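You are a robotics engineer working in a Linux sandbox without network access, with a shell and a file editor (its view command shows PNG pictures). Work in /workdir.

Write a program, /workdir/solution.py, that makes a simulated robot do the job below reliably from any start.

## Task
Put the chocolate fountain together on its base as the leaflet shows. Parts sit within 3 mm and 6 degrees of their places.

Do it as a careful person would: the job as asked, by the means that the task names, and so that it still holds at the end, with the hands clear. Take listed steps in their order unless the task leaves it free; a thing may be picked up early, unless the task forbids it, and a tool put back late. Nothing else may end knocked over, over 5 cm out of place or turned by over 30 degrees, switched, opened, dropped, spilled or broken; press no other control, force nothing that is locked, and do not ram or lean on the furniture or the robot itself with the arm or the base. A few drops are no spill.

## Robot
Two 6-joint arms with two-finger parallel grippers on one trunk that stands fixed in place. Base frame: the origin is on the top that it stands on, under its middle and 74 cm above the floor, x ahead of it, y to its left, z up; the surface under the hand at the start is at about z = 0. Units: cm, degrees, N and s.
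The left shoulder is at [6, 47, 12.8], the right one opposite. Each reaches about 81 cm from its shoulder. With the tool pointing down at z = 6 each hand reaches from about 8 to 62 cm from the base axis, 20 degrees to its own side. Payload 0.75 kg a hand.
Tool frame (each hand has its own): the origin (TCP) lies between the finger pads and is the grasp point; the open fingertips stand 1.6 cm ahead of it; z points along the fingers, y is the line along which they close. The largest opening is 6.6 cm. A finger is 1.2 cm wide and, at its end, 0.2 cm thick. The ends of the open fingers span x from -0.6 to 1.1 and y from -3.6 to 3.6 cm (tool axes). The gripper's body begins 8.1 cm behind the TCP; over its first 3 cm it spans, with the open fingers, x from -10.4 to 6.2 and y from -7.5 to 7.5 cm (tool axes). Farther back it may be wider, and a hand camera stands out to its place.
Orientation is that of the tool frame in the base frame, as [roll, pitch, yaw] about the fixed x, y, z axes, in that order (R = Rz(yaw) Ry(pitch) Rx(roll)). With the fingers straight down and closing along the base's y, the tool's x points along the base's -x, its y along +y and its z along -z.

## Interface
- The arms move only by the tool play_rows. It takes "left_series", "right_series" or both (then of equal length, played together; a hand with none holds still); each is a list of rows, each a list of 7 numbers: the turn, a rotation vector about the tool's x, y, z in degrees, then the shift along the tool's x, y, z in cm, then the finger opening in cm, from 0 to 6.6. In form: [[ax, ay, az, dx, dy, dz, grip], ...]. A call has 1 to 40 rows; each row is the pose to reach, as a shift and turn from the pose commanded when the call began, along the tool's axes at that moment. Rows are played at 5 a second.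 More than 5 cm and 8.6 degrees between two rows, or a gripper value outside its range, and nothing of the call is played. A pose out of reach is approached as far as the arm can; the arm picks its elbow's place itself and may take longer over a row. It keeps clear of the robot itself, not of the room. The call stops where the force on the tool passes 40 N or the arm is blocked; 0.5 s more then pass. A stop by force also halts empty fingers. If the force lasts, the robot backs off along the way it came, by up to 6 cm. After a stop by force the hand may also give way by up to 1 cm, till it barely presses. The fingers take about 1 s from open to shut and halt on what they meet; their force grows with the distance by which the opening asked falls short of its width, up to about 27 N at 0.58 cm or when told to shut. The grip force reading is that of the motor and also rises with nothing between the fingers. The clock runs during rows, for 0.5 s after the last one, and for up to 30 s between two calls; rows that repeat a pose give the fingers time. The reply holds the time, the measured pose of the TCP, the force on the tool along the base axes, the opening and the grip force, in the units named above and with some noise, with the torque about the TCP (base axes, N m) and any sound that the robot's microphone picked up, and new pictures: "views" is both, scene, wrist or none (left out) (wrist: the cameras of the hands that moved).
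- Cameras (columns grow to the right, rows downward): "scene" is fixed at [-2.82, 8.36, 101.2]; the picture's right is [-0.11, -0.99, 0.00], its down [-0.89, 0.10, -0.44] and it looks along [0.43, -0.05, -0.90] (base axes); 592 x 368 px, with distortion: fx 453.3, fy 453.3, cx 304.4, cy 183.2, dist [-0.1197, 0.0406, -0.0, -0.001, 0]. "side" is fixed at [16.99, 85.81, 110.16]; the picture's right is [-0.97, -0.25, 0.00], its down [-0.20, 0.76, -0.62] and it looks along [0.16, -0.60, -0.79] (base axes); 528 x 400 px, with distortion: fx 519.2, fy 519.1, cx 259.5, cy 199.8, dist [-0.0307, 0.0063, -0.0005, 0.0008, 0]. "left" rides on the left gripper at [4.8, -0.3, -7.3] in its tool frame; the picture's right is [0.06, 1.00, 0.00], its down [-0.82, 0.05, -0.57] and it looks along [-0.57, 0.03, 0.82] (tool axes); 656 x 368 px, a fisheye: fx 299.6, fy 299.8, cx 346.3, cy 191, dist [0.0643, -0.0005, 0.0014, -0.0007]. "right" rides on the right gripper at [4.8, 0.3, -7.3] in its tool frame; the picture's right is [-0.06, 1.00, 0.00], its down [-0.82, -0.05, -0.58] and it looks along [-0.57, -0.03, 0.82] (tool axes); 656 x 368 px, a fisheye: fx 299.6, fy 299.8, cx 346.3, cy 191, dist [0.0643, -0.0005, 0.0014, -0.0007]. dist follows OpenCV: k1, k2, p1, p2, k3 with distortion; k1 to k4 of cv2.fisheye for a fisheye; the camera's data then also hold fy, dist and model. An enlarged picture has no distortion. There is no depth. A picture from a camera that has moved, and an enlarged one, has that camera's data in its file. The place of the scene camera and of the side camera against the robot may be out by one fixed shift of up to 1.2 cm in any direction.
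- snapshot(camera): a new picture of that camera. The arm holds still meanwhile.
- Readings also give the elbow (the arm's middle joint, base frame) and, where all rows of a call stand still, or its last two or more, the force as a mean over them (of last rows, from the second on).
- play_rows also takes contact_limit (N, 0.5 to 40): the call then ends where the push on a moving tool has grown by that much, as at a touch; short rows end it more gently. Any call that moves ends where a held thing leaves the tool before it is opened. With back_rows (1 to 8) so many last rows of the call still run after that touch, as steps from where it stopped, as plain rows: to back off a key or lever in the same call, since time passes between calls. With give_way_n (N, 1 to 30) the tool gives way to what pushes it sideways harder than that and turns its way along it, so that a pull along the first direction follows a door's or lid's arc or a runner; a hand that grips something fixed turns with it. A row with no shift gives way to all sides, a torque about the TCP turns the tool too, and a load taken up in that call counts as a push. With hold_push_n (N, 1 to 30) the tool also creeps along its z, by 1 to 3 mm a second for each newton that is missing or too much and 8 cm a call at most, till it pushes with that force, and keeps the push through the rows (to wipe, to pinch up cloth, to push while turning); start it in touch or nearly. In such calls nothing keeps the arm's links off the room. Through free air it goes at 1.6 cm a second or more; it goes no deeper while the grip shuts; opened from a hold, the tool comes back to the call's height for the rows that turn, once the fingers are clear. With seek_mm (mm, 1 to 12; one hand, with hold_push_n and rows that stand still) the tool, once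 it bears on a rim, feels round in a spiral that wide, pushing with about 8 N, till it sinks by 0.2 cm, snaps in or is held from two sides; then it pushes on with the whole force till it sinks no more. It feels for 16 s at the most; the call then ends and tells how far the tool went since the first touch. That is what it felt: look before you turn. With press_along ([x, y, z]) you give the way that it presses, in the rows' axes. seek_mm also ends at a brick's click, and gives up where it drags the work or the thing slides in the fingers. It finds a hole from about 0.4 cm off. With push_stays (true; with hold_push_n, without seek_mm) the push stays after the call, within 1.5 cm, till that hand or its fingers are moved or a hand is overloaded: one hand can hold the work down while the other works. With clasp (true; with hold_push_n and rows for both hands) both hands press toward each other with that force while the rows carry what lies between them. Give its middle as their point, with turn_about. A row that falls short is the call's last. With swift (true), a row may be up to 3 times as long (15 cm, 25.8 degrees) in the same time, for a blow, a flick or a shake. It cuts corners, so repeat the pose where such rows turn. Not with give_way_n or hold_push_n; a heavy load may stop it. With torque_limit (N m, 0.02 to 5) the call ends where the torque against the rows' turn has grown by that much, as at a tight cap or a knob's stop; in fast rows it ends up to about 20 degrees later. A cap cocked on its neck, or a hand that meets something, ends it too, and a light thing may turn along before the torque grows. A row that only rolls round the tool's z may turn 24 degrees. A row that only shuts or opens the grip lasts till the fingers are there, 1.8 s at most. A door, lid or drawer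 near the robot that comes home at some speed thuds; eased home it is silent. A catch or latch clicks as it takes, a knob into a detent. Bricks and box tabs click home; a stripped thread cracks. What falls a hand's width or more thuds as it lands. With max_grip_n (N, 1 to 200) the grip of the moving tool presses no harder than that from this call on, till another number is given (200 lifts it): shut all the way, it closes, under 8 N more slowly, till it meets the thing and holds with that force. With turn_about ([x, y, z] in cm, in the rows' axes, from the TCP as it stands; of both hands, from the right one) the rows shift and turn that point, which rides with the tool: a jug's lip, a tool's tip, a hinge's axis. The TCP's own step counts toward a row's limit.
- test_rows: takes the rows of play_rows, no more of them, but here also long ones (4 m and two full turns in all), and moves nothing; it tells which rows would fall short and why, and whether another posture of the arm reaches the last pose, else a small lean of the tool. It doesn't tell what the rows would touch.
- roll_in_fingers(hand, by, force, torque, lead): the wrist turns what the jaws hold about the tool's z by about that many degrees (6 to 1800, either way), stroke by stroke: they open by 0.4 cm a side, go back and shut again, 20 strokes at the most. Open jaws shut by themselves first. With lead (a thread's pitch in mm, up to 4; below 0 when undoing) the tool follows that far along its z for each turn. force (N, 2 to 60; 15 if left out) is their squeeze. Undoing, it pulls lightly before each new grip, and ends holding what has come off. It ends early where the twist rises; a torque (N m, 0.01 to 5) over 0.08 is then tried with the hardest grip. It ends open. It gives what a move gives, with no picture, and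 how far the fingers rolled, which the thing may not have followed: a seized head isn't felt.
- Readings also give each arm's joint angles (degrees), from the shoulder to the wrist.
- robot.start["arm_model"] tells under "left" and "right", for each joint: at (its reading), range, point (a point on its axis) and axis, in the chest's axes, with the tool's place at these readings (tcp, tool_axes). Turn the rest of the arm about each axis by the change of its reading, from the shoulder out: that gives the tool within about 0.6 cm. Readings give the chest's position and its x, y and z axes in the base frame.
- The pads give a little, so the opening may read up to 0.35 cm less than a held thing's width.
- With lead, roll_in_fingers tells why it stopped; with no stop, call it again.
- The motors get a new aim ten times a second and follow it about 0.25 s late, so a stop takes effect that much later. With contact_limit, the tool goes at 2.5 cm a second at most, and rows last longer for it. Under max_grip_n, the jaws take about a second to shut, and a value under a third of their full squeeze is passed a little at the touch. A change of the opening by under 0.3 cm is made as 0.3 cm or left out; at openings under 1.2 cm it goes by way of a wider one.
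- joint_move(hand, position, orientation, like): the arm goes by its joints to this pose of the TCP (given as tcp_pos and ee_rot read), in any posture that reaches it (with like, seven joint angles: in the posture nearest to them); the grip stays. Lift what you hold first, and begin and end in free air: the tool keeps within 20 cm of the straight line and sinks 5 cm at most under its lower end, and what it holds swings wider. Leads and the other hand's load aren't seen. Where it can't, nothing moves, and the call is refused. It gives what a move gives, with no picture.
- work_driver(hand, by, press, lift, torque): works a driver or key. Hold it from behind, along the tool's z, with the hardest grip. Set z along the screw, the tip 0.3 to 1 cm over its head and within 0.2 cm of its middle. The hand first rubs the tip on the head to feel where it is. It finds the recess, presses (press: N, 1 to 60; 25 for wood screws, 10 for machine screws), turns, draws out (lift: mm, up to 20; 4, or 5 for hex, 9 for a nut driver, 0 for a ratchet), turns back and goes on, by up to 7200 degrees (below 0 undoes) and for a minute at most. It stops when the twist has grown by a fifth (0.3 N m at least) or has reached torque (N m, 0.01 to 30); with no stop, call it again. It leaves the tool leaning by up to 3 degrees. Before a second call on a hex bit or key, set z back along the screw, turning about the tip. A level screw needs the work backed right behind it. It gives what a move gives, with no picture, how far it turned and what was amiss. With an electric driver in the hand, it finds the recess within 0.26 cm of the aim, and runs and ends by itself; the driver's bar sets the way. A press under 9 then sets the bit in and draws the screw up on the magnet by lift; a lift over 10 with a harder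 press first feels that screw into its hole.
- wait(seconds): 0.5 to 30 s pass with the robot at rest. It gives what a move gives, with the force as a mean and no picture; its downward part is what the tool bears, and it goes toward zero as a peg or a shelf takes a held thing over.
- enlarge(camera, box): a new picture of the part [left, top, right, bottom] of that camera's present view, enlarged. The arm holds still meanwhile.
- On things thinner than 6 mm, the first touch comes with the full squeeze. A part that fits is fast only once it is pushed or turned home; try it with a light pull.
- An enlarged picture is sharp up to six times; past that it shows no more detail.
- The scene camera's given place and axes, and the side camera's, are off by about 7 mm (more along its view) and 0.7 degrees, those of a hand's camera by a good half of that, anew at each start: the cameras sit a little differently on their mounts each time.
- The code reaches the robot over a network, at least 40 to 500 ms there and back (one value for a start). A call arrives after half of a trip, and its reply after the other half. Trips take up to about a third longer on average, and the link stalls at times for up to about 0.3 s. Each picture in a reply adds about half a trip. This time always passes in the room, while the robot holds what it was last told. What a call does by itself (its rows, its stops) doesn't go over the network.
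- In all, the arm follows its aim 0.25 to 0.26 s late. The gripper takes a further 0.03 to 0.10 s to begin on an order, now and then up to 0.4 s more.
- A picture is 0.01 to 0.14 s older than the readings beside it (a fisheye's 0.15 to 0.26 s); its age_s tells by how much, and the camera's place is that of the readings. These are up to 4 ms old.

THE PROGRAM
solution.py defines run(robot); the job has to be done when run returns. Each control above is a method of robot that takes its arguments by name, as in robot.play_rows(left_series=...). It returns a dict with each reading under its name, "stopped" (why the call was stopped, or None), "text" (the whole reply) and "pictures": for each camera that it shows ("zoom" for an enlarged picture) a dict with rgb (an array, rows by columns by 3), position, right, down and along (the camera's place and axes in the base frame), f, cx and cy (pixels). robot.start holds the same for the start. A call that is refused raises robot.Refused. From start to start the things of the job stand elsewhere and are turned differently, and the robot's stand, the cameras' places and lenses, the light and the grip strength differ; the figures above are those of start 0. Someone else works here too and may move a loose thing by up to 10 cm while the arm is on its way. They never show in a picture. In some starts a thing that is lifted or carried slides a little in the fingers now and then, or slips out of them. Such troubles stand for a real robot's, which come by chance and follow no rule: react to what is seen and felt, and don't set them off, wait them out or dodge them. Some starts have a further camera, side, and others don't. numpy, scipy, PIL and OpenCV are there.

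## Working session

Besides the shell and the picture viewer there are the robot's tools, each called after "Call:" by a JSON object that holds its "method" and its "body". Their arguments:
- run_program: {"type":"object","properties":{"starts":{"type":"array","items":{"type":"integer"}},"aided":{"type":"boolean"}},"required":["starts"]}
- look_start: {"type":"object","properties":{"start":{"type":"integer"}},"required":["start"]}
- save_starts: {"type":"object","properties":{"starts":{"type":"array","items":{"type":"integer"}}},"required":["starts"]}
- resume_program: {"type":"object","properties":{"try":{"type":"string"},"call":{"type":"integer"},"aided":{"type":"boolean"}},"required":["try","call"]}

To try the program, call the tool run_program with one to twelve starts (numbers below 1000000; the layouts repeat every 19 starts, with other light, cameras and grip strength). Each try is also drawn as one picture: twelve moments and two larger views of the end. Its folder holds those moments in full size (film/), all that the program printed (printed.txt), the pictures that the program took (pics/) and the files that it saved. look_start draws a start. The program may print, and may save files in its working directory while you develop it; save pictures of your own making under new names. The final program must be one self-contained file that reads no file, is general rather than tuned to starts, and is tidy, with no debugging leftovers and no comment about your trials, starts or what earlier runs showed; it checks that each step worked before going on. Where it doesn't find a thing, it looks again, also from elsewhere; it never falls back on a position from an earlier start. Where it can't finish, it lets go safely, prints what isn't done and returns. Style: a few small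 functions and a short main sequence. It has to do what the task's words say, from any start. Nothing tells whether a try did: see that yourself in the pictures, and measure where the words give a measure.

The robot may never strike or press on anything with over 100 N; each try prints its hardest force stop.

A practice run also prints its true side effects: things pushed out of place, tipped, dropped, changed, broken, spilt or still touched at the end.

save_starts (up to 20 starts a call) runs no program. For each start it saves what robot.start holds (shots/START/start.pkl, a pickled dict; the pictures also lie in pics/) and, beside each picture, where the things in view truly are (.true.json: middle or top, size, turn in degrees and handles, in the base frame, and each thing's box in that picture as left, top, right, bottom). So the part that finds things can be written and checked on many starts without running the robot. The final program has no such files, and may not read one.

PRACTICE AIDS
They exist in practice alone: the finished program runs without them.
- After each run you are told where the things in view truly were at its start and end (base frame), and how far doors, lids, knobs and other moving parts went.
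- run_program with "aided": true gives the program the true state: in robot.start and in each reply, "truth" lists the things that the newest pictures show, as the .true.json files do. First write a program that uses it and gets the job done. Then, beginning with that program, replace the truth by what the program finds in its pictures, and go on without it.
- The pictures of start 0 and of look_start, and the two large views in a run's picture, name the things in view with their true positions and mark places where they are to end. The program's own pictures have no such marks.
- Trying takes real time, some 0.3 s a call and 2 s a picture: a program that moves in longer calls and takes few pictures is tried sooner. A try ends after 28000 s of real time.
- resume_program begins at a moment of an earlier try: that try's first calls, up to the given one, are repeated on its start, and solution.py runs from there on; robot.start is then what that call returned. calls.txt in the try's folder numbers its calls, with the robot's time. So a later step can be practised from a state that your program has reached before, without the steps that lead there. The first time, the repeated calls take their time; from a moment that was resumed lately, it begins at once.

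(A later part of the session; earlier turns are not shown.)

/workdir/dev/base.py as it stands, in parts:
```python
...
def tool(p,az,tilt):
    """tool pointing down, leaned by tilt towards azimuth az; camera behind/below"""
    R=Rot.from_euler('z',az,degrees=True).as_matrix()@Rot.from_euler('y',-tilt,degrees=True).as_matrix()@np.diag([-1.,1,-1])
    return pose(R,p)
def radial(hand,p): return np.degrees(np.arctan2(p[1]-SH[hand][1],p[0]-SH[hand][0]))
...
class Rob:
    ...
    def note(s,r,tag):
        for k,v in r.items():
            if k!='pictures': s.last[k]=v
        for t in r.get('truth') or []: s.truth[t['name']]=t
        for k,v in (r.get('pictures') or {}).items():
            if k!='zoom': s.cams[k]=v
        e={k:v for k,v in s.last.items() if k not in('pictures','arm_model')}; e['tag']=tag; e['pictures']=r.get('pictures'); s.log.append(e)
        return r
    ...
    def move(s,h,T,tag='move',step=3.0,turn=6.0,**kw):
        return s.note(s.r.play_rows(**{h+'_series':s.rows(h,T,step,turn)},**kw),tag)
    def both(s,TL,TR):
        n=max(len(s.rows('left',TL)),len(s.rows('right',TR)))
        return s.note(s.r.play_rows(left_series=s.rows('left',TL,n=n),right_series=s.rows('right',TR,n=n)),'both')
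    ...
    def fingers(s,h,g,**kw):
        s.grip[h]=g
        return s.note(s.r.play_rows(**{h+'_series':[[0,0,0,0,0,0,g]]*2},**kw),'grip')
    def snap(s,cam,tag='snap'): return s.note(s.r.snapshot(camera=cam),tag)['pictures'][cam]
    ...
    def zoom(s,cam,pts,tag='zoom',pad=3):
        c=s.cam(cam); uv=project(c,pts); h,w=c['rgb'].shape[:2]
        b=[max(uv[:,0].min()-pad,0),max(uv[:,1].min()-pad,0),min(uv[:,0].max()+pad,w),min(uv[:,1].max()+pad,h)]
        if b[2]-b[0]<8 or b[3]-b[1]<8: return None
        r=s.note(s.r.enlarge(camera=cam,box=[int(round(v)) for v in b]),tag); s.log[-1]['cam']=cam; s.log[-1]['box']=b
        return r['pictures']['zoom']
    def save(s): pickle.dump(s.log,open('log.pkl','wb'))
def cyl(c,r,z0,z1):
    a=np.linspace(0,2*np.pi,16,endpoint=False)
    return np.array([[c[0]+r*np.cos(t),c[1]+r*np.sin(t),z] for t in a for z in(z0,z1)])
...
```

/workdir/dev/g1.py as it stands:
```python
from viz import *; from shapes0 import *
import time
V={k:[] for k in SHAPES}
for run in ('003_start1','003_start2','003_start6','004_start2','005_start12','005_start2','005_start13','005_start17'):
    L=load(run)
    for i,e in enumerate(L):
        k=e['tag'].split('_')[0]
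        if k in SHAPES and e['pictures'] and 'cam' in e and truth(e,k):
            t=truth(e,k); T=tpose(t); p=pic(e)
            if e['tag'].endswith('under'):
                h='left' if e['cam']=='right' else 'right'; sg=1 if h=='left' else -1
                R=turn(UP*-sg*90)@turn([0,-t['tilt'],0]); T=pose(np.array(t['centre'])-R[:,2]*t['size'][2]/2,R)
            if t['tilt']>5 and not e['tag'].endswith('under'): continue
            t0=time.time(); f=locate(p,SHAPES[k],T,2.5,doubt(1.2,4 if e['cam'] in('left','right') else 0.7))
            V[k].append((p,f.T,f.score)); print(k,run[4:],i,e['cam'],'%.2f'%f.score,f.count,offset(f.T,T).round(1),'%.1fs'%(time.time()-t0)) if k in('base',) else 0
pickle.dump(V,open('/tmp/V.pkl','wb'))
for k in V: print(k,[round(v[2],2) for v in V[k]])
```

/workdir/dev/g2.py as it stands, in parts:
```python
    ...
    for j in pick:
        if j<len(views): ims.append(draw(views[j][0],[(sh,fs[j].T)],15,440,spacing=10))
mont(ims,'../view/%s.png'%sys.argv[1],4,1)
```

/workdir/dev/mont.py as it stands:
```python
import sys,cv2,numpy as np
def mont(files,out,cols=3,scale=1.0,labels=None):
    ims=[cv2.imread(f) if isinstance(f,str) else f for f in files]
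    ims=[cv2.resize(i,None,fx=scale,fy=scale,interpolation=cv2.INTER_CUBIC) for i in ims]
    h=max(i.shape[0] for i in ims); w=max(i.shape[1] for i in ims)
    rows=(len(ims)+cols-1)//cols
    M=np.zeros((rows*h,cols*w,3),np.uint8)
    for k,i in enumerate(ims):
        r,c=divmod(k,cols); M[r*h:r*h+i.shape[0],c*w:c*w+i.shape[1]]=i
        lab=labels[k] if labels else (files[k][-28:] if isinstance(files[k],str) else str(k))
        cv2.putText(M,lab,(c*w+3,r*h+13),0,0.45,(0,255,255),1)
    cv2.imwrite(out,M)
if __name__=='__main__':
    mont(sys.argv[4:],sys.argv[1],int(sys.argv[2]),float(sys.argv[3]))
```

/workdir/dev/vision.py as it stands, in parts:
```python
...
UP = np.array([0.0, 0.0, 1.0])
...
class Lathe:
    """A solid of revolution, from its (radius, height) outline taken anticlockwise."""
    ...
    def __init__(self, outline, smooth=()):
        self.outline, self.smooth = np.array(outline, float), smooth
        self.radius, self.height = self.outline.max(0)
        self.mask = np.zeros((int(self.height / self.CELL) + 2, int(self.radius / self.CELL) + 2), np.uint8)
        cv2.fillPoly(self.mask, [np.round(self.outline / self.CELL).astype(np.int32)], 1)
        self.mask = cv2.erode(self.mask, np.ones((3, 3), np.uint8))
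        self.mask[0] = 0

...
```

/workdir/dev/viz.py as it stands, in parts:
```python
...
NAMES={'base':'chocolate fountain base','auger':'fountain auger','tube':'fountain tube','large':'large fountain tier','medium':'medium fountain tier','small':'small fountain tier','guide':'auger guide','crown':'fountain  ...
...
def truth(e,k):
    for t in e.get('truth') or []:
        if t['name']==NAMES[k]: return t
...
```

View /workdir/view/g1.png

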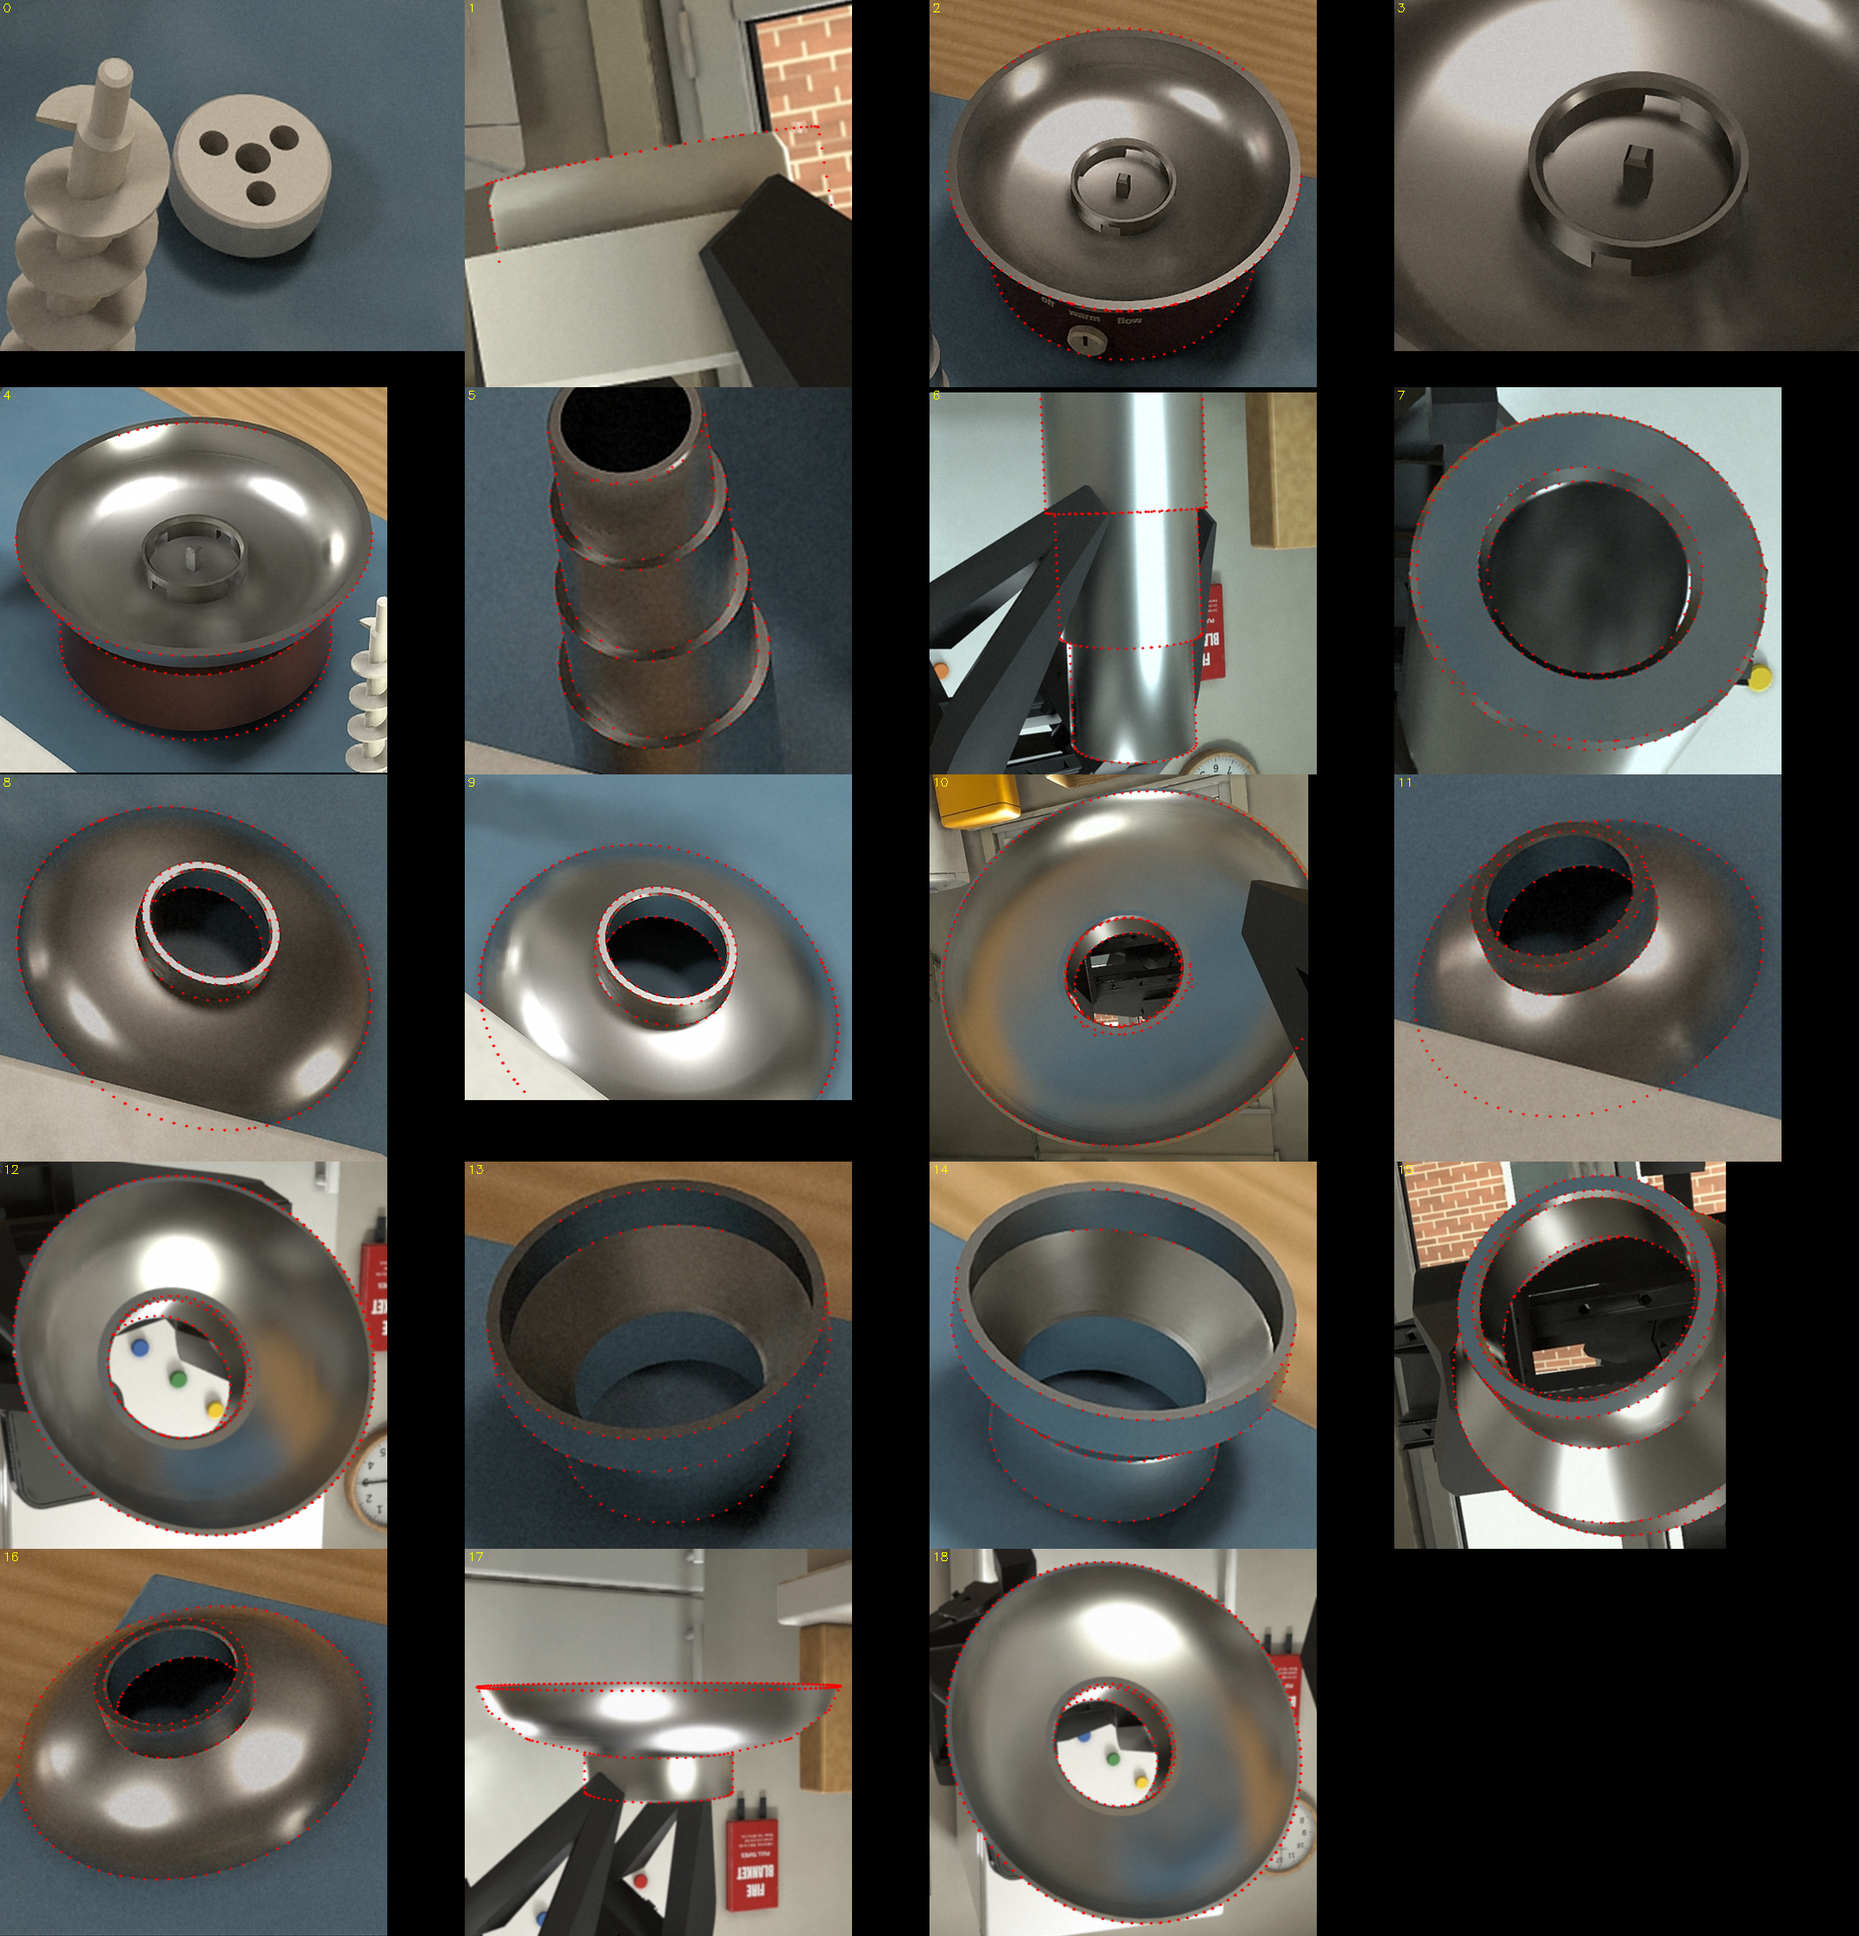

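```bash
cd /workdir/dev; sed -i 's|(int(self.height / self.CELL) + 2, int(self.radius / self.CELL) + 2)|(int(self.height / self.CELL) + 4, int(self.radius / self.CELL) + 4)|' vision.py
cat > shapes0.py <<'E'
from vision import *
def tier(R,ro,ri):
    return Lathe([(R-0.1,0),(R,0),(R-0.3,0.7),((R+ro)/2+0.15,1.45),(ro,1.9),(ro,3.1),(ri,3.1),(ri,1.7),(ro+0.01,1.7),((R+ro)/2,1.33),(R-0.45,0.62)],smooth=(2,3,9,10))
SHAPES={
'large':tier(6.4,2.43,2.14),'medium':tier(5.2,2.19,1.92),'small':tier(4.0,1.96,1.69),
'tube':Lathe([(1.45,0),(2.22,0),(2.3,0.1),(2.3,5.8),(2.05,5.8),(2.05,9.0),(1.81,9.0),(1.81,12.2),(1.57,12.2),(1.57,14.92),(1.49,15),(1.32,15),(1.32,0.15)]),
'crown':Lathe([(1.73,0),(1.97,0),(1.97,1.5),(2.9,2.6),(2.9,3.5),(2.68,3.5),(2.68,2.56),(1.64,1.42),(1.64,0.08)]),
'guide':Lathe([(0.5,0),(1.1,0),(1.25,0.15),(1.25,0.7),(1.58,0.7),(1.58,1.72),(1.51,1.8),(0.35,1.8),(0.35,0.14)]),
'base':Lathe([(0,0),(6.9,0),(6.9,3.0),(6.6,4.4),(7.6,5.6),(8.8,7.7),(8.32,7.7),(7.2,5.9),(5.5,4.9),(2.65,4.8),(2.65,6.3),(2.48,6.3),(2.36,6.18),(2.36,4.8),(0,4.8)],smooth=(2,4,7,8)),
}
E
python3 g1.py >/dev/null; sed -i "s/^    pick=.*/    pick={'base':[2,3,6,7,0,1],'guide':[1,3,6]}.get(k,[])/; s/15,440,spacing=10/15,400,spacing=10/; s/%sys.argv\[1\],4,1)/%sys.argv[1],3,1)/" g2.py; python3 g2.py g2 guide base tube large medium small crown
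```

```text
guide (0.500?,0.000) (1.055?,0.000) (1.234,0.145?) (1.234,0.706) (1.580,0.706) (1.580,1.796) (1.580,1.800) (0.340,1.800) (0.340,0.297?)
    [0.88, 0.87, 0.89, 0.57, 0.87, 0.74]
base (0.000,0.000) (6.976,0.000) (6.976,3.000?) (6.710?,4.251?) (7.585?,5.598?) (8.800,7.700) (8.295,7.700) (7.150?,5.932?) (5.500?,4.900?) (2.484,4.890) (2.484,6.289) (2.485,6.289) (2.352,5.910) (2.352,4.890) (0.000,4.890)
    [0.85, 0.63, 0.66, 0.43, 0.74, 0.61, 0.65, 0.46, 0.87, 0.44]
tube (1.491,0.000) (2.300,0.000) (2.300,0.002) (2.300,5.790) (2.051,5.790) (2.051,8.991) (1.816,8.991) (1.816,12.191) (1.572,12.191) (1.572,14.981) (1.535,15.000) (1.309,15.000) (1.309,0.090)
    [0.69, 0.67, 0.67, 0.76, 0.69, 0.61, 0.7, 0.59, 0.66, 0.59, 0.63, 0.58, 0.52, 0.59]
large (6.400,-0.000) (6.400,-0.000) (6.109?,0.702?) (4.565?,1.450?) (2.419,1.877) (2.419,3.100) (2.129,3.100) (2.129,1.738) (2.210,1.738) (4.415?,1.330?) (5.950?,0.620?)
    [0.75, 0.74, 0.77, 0.73, 0.79, 0.73, 0.8]
medium (5.198,-0.000) (5.200,-0.000) (4.911?,0.659?) (3.897?,1.448) (2.186,1.893) (2.186,3.100) (1.917,3.100) (1.917,1.707) (2.164,1.707) (3.695?,1.330?) (4.750?,0.620?)
    [0.86, 0.66, 0.86, 0.6, 0.85, 0.79, 0.33, 0.74]
small (3.997,-0.000) (4.000,-0.000) (3.696,0.704?) (3.057?,1.433?) (1.975,1.897) (1.975,3.100) (1.709,3.100) (1.709,1.694) (1.948,1.694) (2.980?,1.330?) (3.550?,0.620?)
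    [0.87, 0.62, 0.75, 0.42, 0.8, 0.62, 0.72, 0.74]
crown (1.722,0.000) (1.966,0.000) (1.966,1.507) (2.900,2.612) (2.900,3.500) (2.674,3.500) (2.674,2.524) (1.635,1.411) (1.635,0.074)
    [0.83, 0.75, 0.85, 0.84, 0.73]
```

View /workdir/view/g2.png

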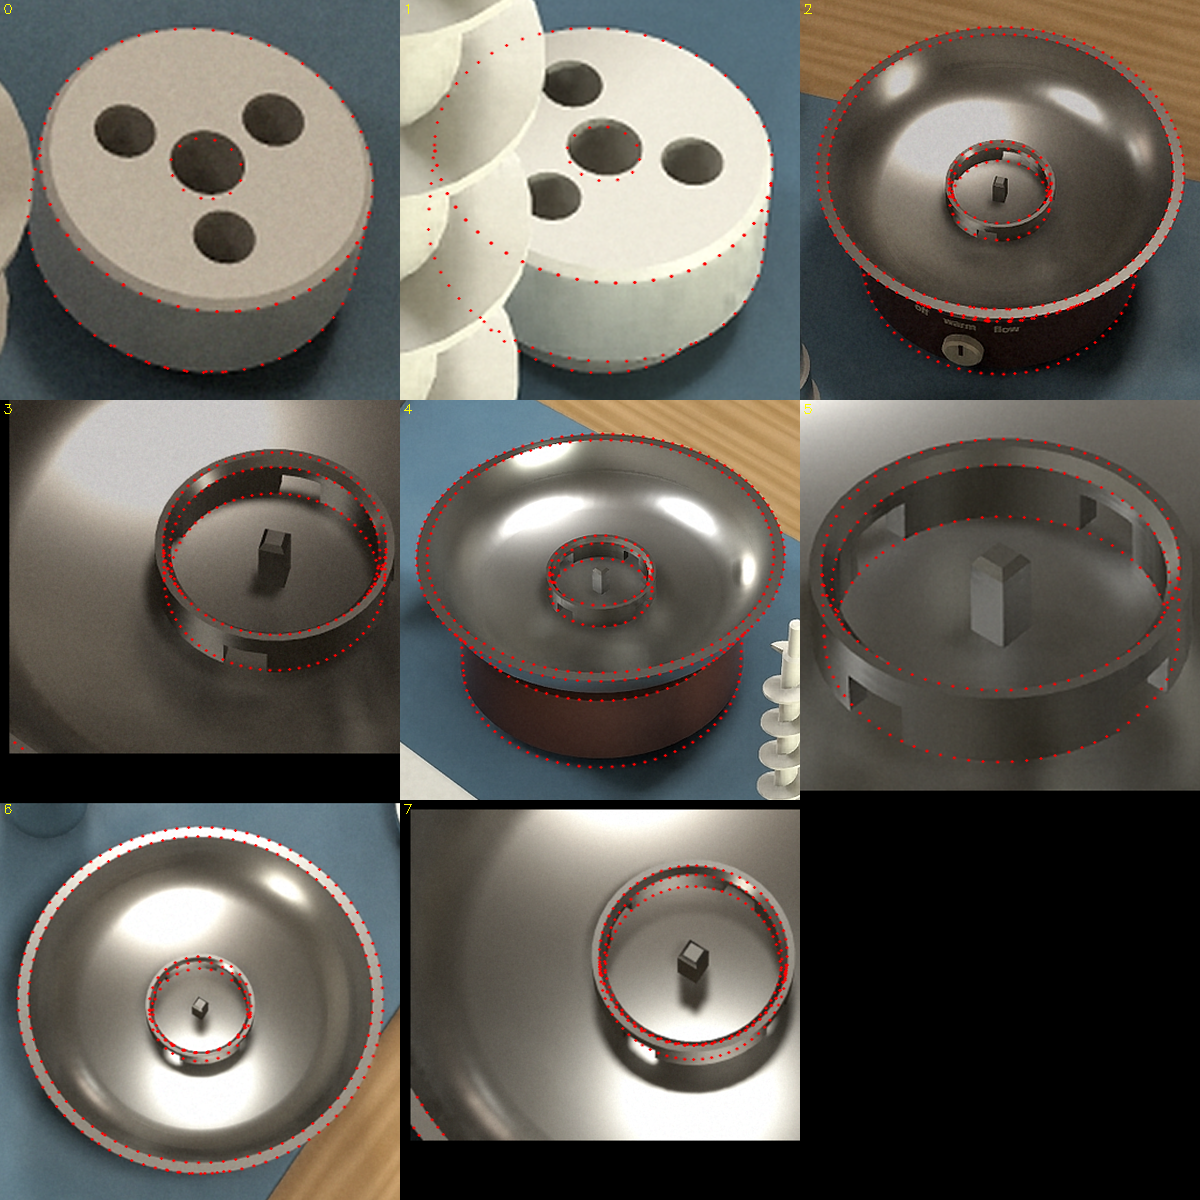

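```bash
cd /workdir
cat > dev/e4.py <<'E'
def shift(T,d): T=T.copy(); T[:3,3]+=d; return T
def viewpose(target,az,tilt,dist,off=15):
    T=tool([0,0,0],az,tilt); a=np.radians(off)
    ray=T[:3,:3]@np.array([-np.sin(a),0,np.cos(a)]); c=np.array(target)-dist*ray
    T[:3,3]=c-T[:3,:3]@np.array([4.8,0,-7.3]); return T
def world_rows(R,h,ds):
    A=R.T(h)[:3,:3]; return R.note(R.r.play_rows(**{h+'_series':[[0,0,0,*map(float,A.T@d),R.grip[h]] for d in ds]}),'step')
def run(robot):
    R=Rob(robot); rng=np.random.default_rng(1)
    try:
        R.both(tool([26,28,30],-40,20),tool([26,-26,30],45,20)); R.snap('scene')
        b=np.array(R.truth[NAMES['base']]['centre']); b[2]=7
        for h in('left','right'):
            a0=radial(h,b)
            for da,tilt,dist in ((0,10,30),(-40,10,32),(40,10,32),(30,25,36),(0,25,36),(-30,25,36),(0,0,27),(-25,40,44),(25,40,44),(0,10,30)):
                T=viewpose(b,a0+da,tilt,dist); T[2,3]=max(T[2,3],21)
                R.move(h,T); R.snap(h,'wide'); R.zoom(h,cyl(b,10,6,9),'base_all')
                if tilt in(10,25) and da<=0: R.zoom(h,cyl(b,3.8,6,7.5),'base_collar')
            for g in (3.0,0.0,6.6): R.fingers(h,g); R.snap(h,'fingers')
            T=tool([b[0]-4,b[1]+(5 if h=='left' else -5),27],a0,30 if h=='left' else 45); R.move(h,T)
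            rad=np.array([np.cos(np.radians(a0)),np.sin(np.radians(a0)),0]); lat=np.cross(UP,rad); B=np.array([rad,lat,UP])
            for name,d in (('rad',rad),('lat',lat),('up',UP)):
                p0=R.T(h)[:3,3]; out=[]
                for sg in [1]*6+[-1]*8:
                    world_rows(R,h,[d*0.15*sg]); out.append((R.T(h)[:3,3]-p0)@d)
                print(h,name,np.round(out,2))
            for mode in ('plain','dither'):
                out=[]
                for i in range(8):
                    d=rng.normal(0,0.2,3); p0=R.T(h)[:3,3]
                    if mode=='plain': world_rows(R,h,[d])
                    else: world_rows(R,h,[d+(lat+UP+rad*0.7)*a for a in (0.8,0.8,-0.6,-0.6,0.45,0.45,-0.3,-0.3,0.2,0.2,-0.1,-0.1,0)])
                    out.append(B@(R.T(h)[:3,3]-p0-d))
                print(h,mode,'rms',np.sqrt(np.mean(np.square(out[1:]),0)).round(3))
            R.move(h,tool([26,28,30],-40,20) if h=='left' else tool([26,-26,30],45,20))
    finally: R.save()
E
cat dev/base.py dev/e4.py > solution.py
```

```text
(no output)
```

Call:
{"method": "run_program", "body": {"starts": [12,17], "aided": true}}

```text
start 12: the program ran to its end; ended at 194 s after 204 calls; force stops 0; side effects: none; picture: runs/006_start12/film.png
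truly, at the start (base frame, cm): chocolate fountain base middle [35.3, 14.2, 4.9], turned -87.0 degrees; fountain auger middle [39.5, 29.5, 8.9], turned -87.0 degrees; fountain tube middle [43.6, -4.0, 8.5], turned 90.0 degrees; large fountain tier middle [33.3, 39.6, 2.6], turned -16.0 degrees; medium fountain tier middle [29.6, -19.7, 2.6], turned 87.0 degrees; small fountain tier middle [45.2, -22.0, 2.6], turned 64.0 degrees; auger guide middle [34.7, 27.3, 1.9], turned 22.0 degrees; fountain crown middle [29.1, -6.6, 2.8], turned -93.0 degrees; blue parts board middle [34.3, 14.2, 1.2], turned -87.0 degrees; fountain leaflet middle [66.3, 19.9, 28.6], turned -90.0 degrees; waffle iron lid middle [72.0, -9.9, 24.2], turned to -0.0 degrees (shut 0.0, open 100.0); waffle iron cord middle [68.0, -27.0, 16.9]; waffle iron middle [72.0, -11.6, 18.9], turned 180.0 degrees; waffle iron plug middle [69.0, -32.3, 24.3], turned 180.0 degrees
truly, at the end (base frame, cm): chocolate fountain base middle [35.3, 14.2, 4.9], turned -87.0 degrees; fountain auger middle [39.5, 29.5, 8.9], turned -87.0 degrees; fountain tube middle [43.6, -4.0, 8.5], turned 90.0 degrees; large fountain tier middle [33.3, 39.6, 2.6], turned -16.0 degrees; medium fountain tier middle [29.6, -19.7, 2.6], turned 87.0 degrees; small fountain tier middle [45.2, -22.0, 2.6], turned 64.0 degrees; auger guide middle [34.7, 27.3, 1.9], turned 22.0 degrees; fountain crown middle [29.1, -6.6, 2.8], turned -93.0 degrees; blue parts board middle [34.3, 14.2, 1.2], turned -87.0 degrees; fountain leaflet middle [66.3, 19.9, 28.6], turned -90.0 degrees; waffle iron plug middle [69.0, -32.3, 24.3], turned 180.0 degrees; waffle iron cord middle [68.0, -27.0, 16.9]
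truly, parts that move: waffle iron lid turns from 0 (shut) to 100 (open) degrees: -0 at the start, -0 to -0 on the way, -0 at the end; waffle iron dial turns from 0 (shut) to 90 (open) degrees: 0 at the start, 0 to 0 on the way, 0 at the end
left rad [-0.04 -0.04  0.02  0.17  0.22  0.38  0.4   0.4   0.4   0.4   0.27  0.12
 -0.05 -0.13]
left lat [ 0.09  0.38  0.41  0.54  0.71  0.81  0.83  0.76  0.59  0.49  0.33  0.15
 -0.02 -0.17]
left up [0.01 0.01 0.17 0.31 0.49 0.65 0.67 0.68 0.68 0.47 0.49 0.26 0.13 0.  ]
left plain rms [0.106 0.104 0.066]
left dither rms [0.062 0.083 0.092]
right rad [-0.01  0.    0.06  0.13  0.22  0.45  0.46  0.42  0.33  0.25  0.12 -0.08
 -0.16 -0.33]
right lat [ 0.    0.13  0.25  0.39  0.52  0.68  0.69  0.68  0.51  0.48  0.24  0.16
 -0.02 -0.17]
right up [ 0.02  0.01  0.26  0.59  0.82  0.98  1.09  1.15  0.82  0.59  0.46  0.17
 -0.04 -0.1 ]
right plain rms [0.126 0.144 0.203]
right dither rms [0.045 0.093 0.131]

start 17: the program ran to its end; ended at 211 s after 204 calls; force stops 0; side effects: none; picture: runs/006_start17/film.png
truly, at the start (base frame, cm): chocolate fountain base middle [34.2, 4.5, 4.9], turned 14.0 degrees; fountain auger middle [41.1, 19.3, 8.9], turned -88.0 degrees; fountain tube middle [36.8, -11.1, 8.5], turned 87.0 degrees; large fountain tier middle [25.1, 33.1, 2.6], turned -47.0 degrees; medium fountain tier middle [30.2, -26.1, 2.6], turned 53.0 degrees; small fountain tier middle [46.3, -21.6, 2.6], turned 17.0 degrees; auger guide middle [33.7, 18.9, 1.9], turned -31.0 degrees; fountain crown middle [26.9, -12.4, 2.8], turned 5.0 degrees; blue parts board middle [35.5, 4.1, 1.2], turned -88.0 degrees; fountain leaflet middle [64.7, 22.5, 28.6], turned -93.0 degrees; waffle iron cord middle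 [68.0, -27.0, 16.9]; waffle iron plug middle [69.0, -32.3, 24.3], turned 180.0 degrees; waffle iron lid middle [72.0, -9.9, 24.2], turned to -0.0 degrees (shut 0.0, open 100.0); waffle iron middle [72.0, -11.6, 18.9], turned 180.0 degrees
truly, at the end (base frame, cm): chocolate fountain base middle [34.2, 4.5, 4.9], turned 14.0 degrees; fountain auger middle [41.1, 19.3, 8.9], turned -88.0 degrees; fountain tube middle [36.8, -11.1, 8.5], turned 87.0 degrees; large fountain tier middle [25.1, 33.1, 2.6], turned -47.0 degrees; medium fountain tier middle [30.2, -26.1, 2.6], turned 53.0 degrees; small fountain tier middle [46.3, -21.6, 2.6], turned 17.0 degrees; auger guide middle [33.7, 18.9, 1.9], turned -31.0 degrees; fountain crown middle [26.9, -12.4, 2.8], turned 5.0 degrees; blue parts board middle [35.5, 4.1, 1.2], turned -88.0 degrees; fountain leaflet middle [64.7, 22.5, 28.6], turned -93.0 degrees; waffle iron plug middle [69.0, -32.3, 24.3], turned 180.0 degrees; waffle iron cord middle [68.0, -27.0, 16.9]
truly, parts that move: waffle iron lid turns from 0 (shut) to 100 (open) degrees: -0 at the start, -0 to -0 on the way, -0 at the end
left rad [ 0.01  0.02  0.09  0.23  0.37  0.55  0.58  0.58  0.48  0.41  0.23  0.1
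  0.03 -0.17]
left lat [-0.    0.12  0.29  0.42  0.56  0.74  0.74  0.73  0.56  0.4   0.16  0.1
 -0.14 -0.26]
left up [ 0.01 -0.01  0.06  0.15  0.42  0.52  0.63  0.65  0.67  0.69  0.55  0.35
  0.18  0.13]
left plain rms [0.069 0.106 0.115]
left dither rms [0.052 0.04  0.057]
right rad [ 0.    0.03  0.09  0.17  0.29  0.5   0.51  0.48  0.44  0.32  0.21  0.03
 -0.18 -0.26]
right lat [ 0.08  0.17  0.38  0.49  0.64  0.73  0.73  0.76  0.68  0.55  0.3   0.23
  0.01 -0.06]
right up [ 0.01 -0.04 -0.01  0.26  0.4   0.56  0.58  0.6   0.7   0.51  0.32  0.21
  0.09 -0.13]
right plain rms [0.132 0.185 0.167]
right dither rms [0.032 0.051 0.114]
```

```bash
cd /workdir; ls; ls dev runs; wc -l dev/*.py
```

```text
dev
pics
runs
shots
solution.py
start0
view
dev:
base.py
e1.py
e2.py
e3.py
e4.py
g1.py
g2.py
lay.py
mont.py
rect.py
shapes0.py
show.py
vision.py
viz.py

runs:
002_start2
003_start1
003_start2
003_start6
004_start2
005_start12
005_start13
005_start17
005_start2
006_start12
006_start17
   82 dev/base.py
   11 dev/e1.py
   50 dev/e2.py
   49 dev/e3.py
   36 dev/e4.py
   17 dev/g1.py
   38 dev/g2.py
   10 dev/lay.py
   14 dev/mont.py
   19 dev/rect.py
   10 dev/shapes0.py
    7 dev/show.py
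  247 dev/vision.py
   20 dev/viz.py
  610 total
```

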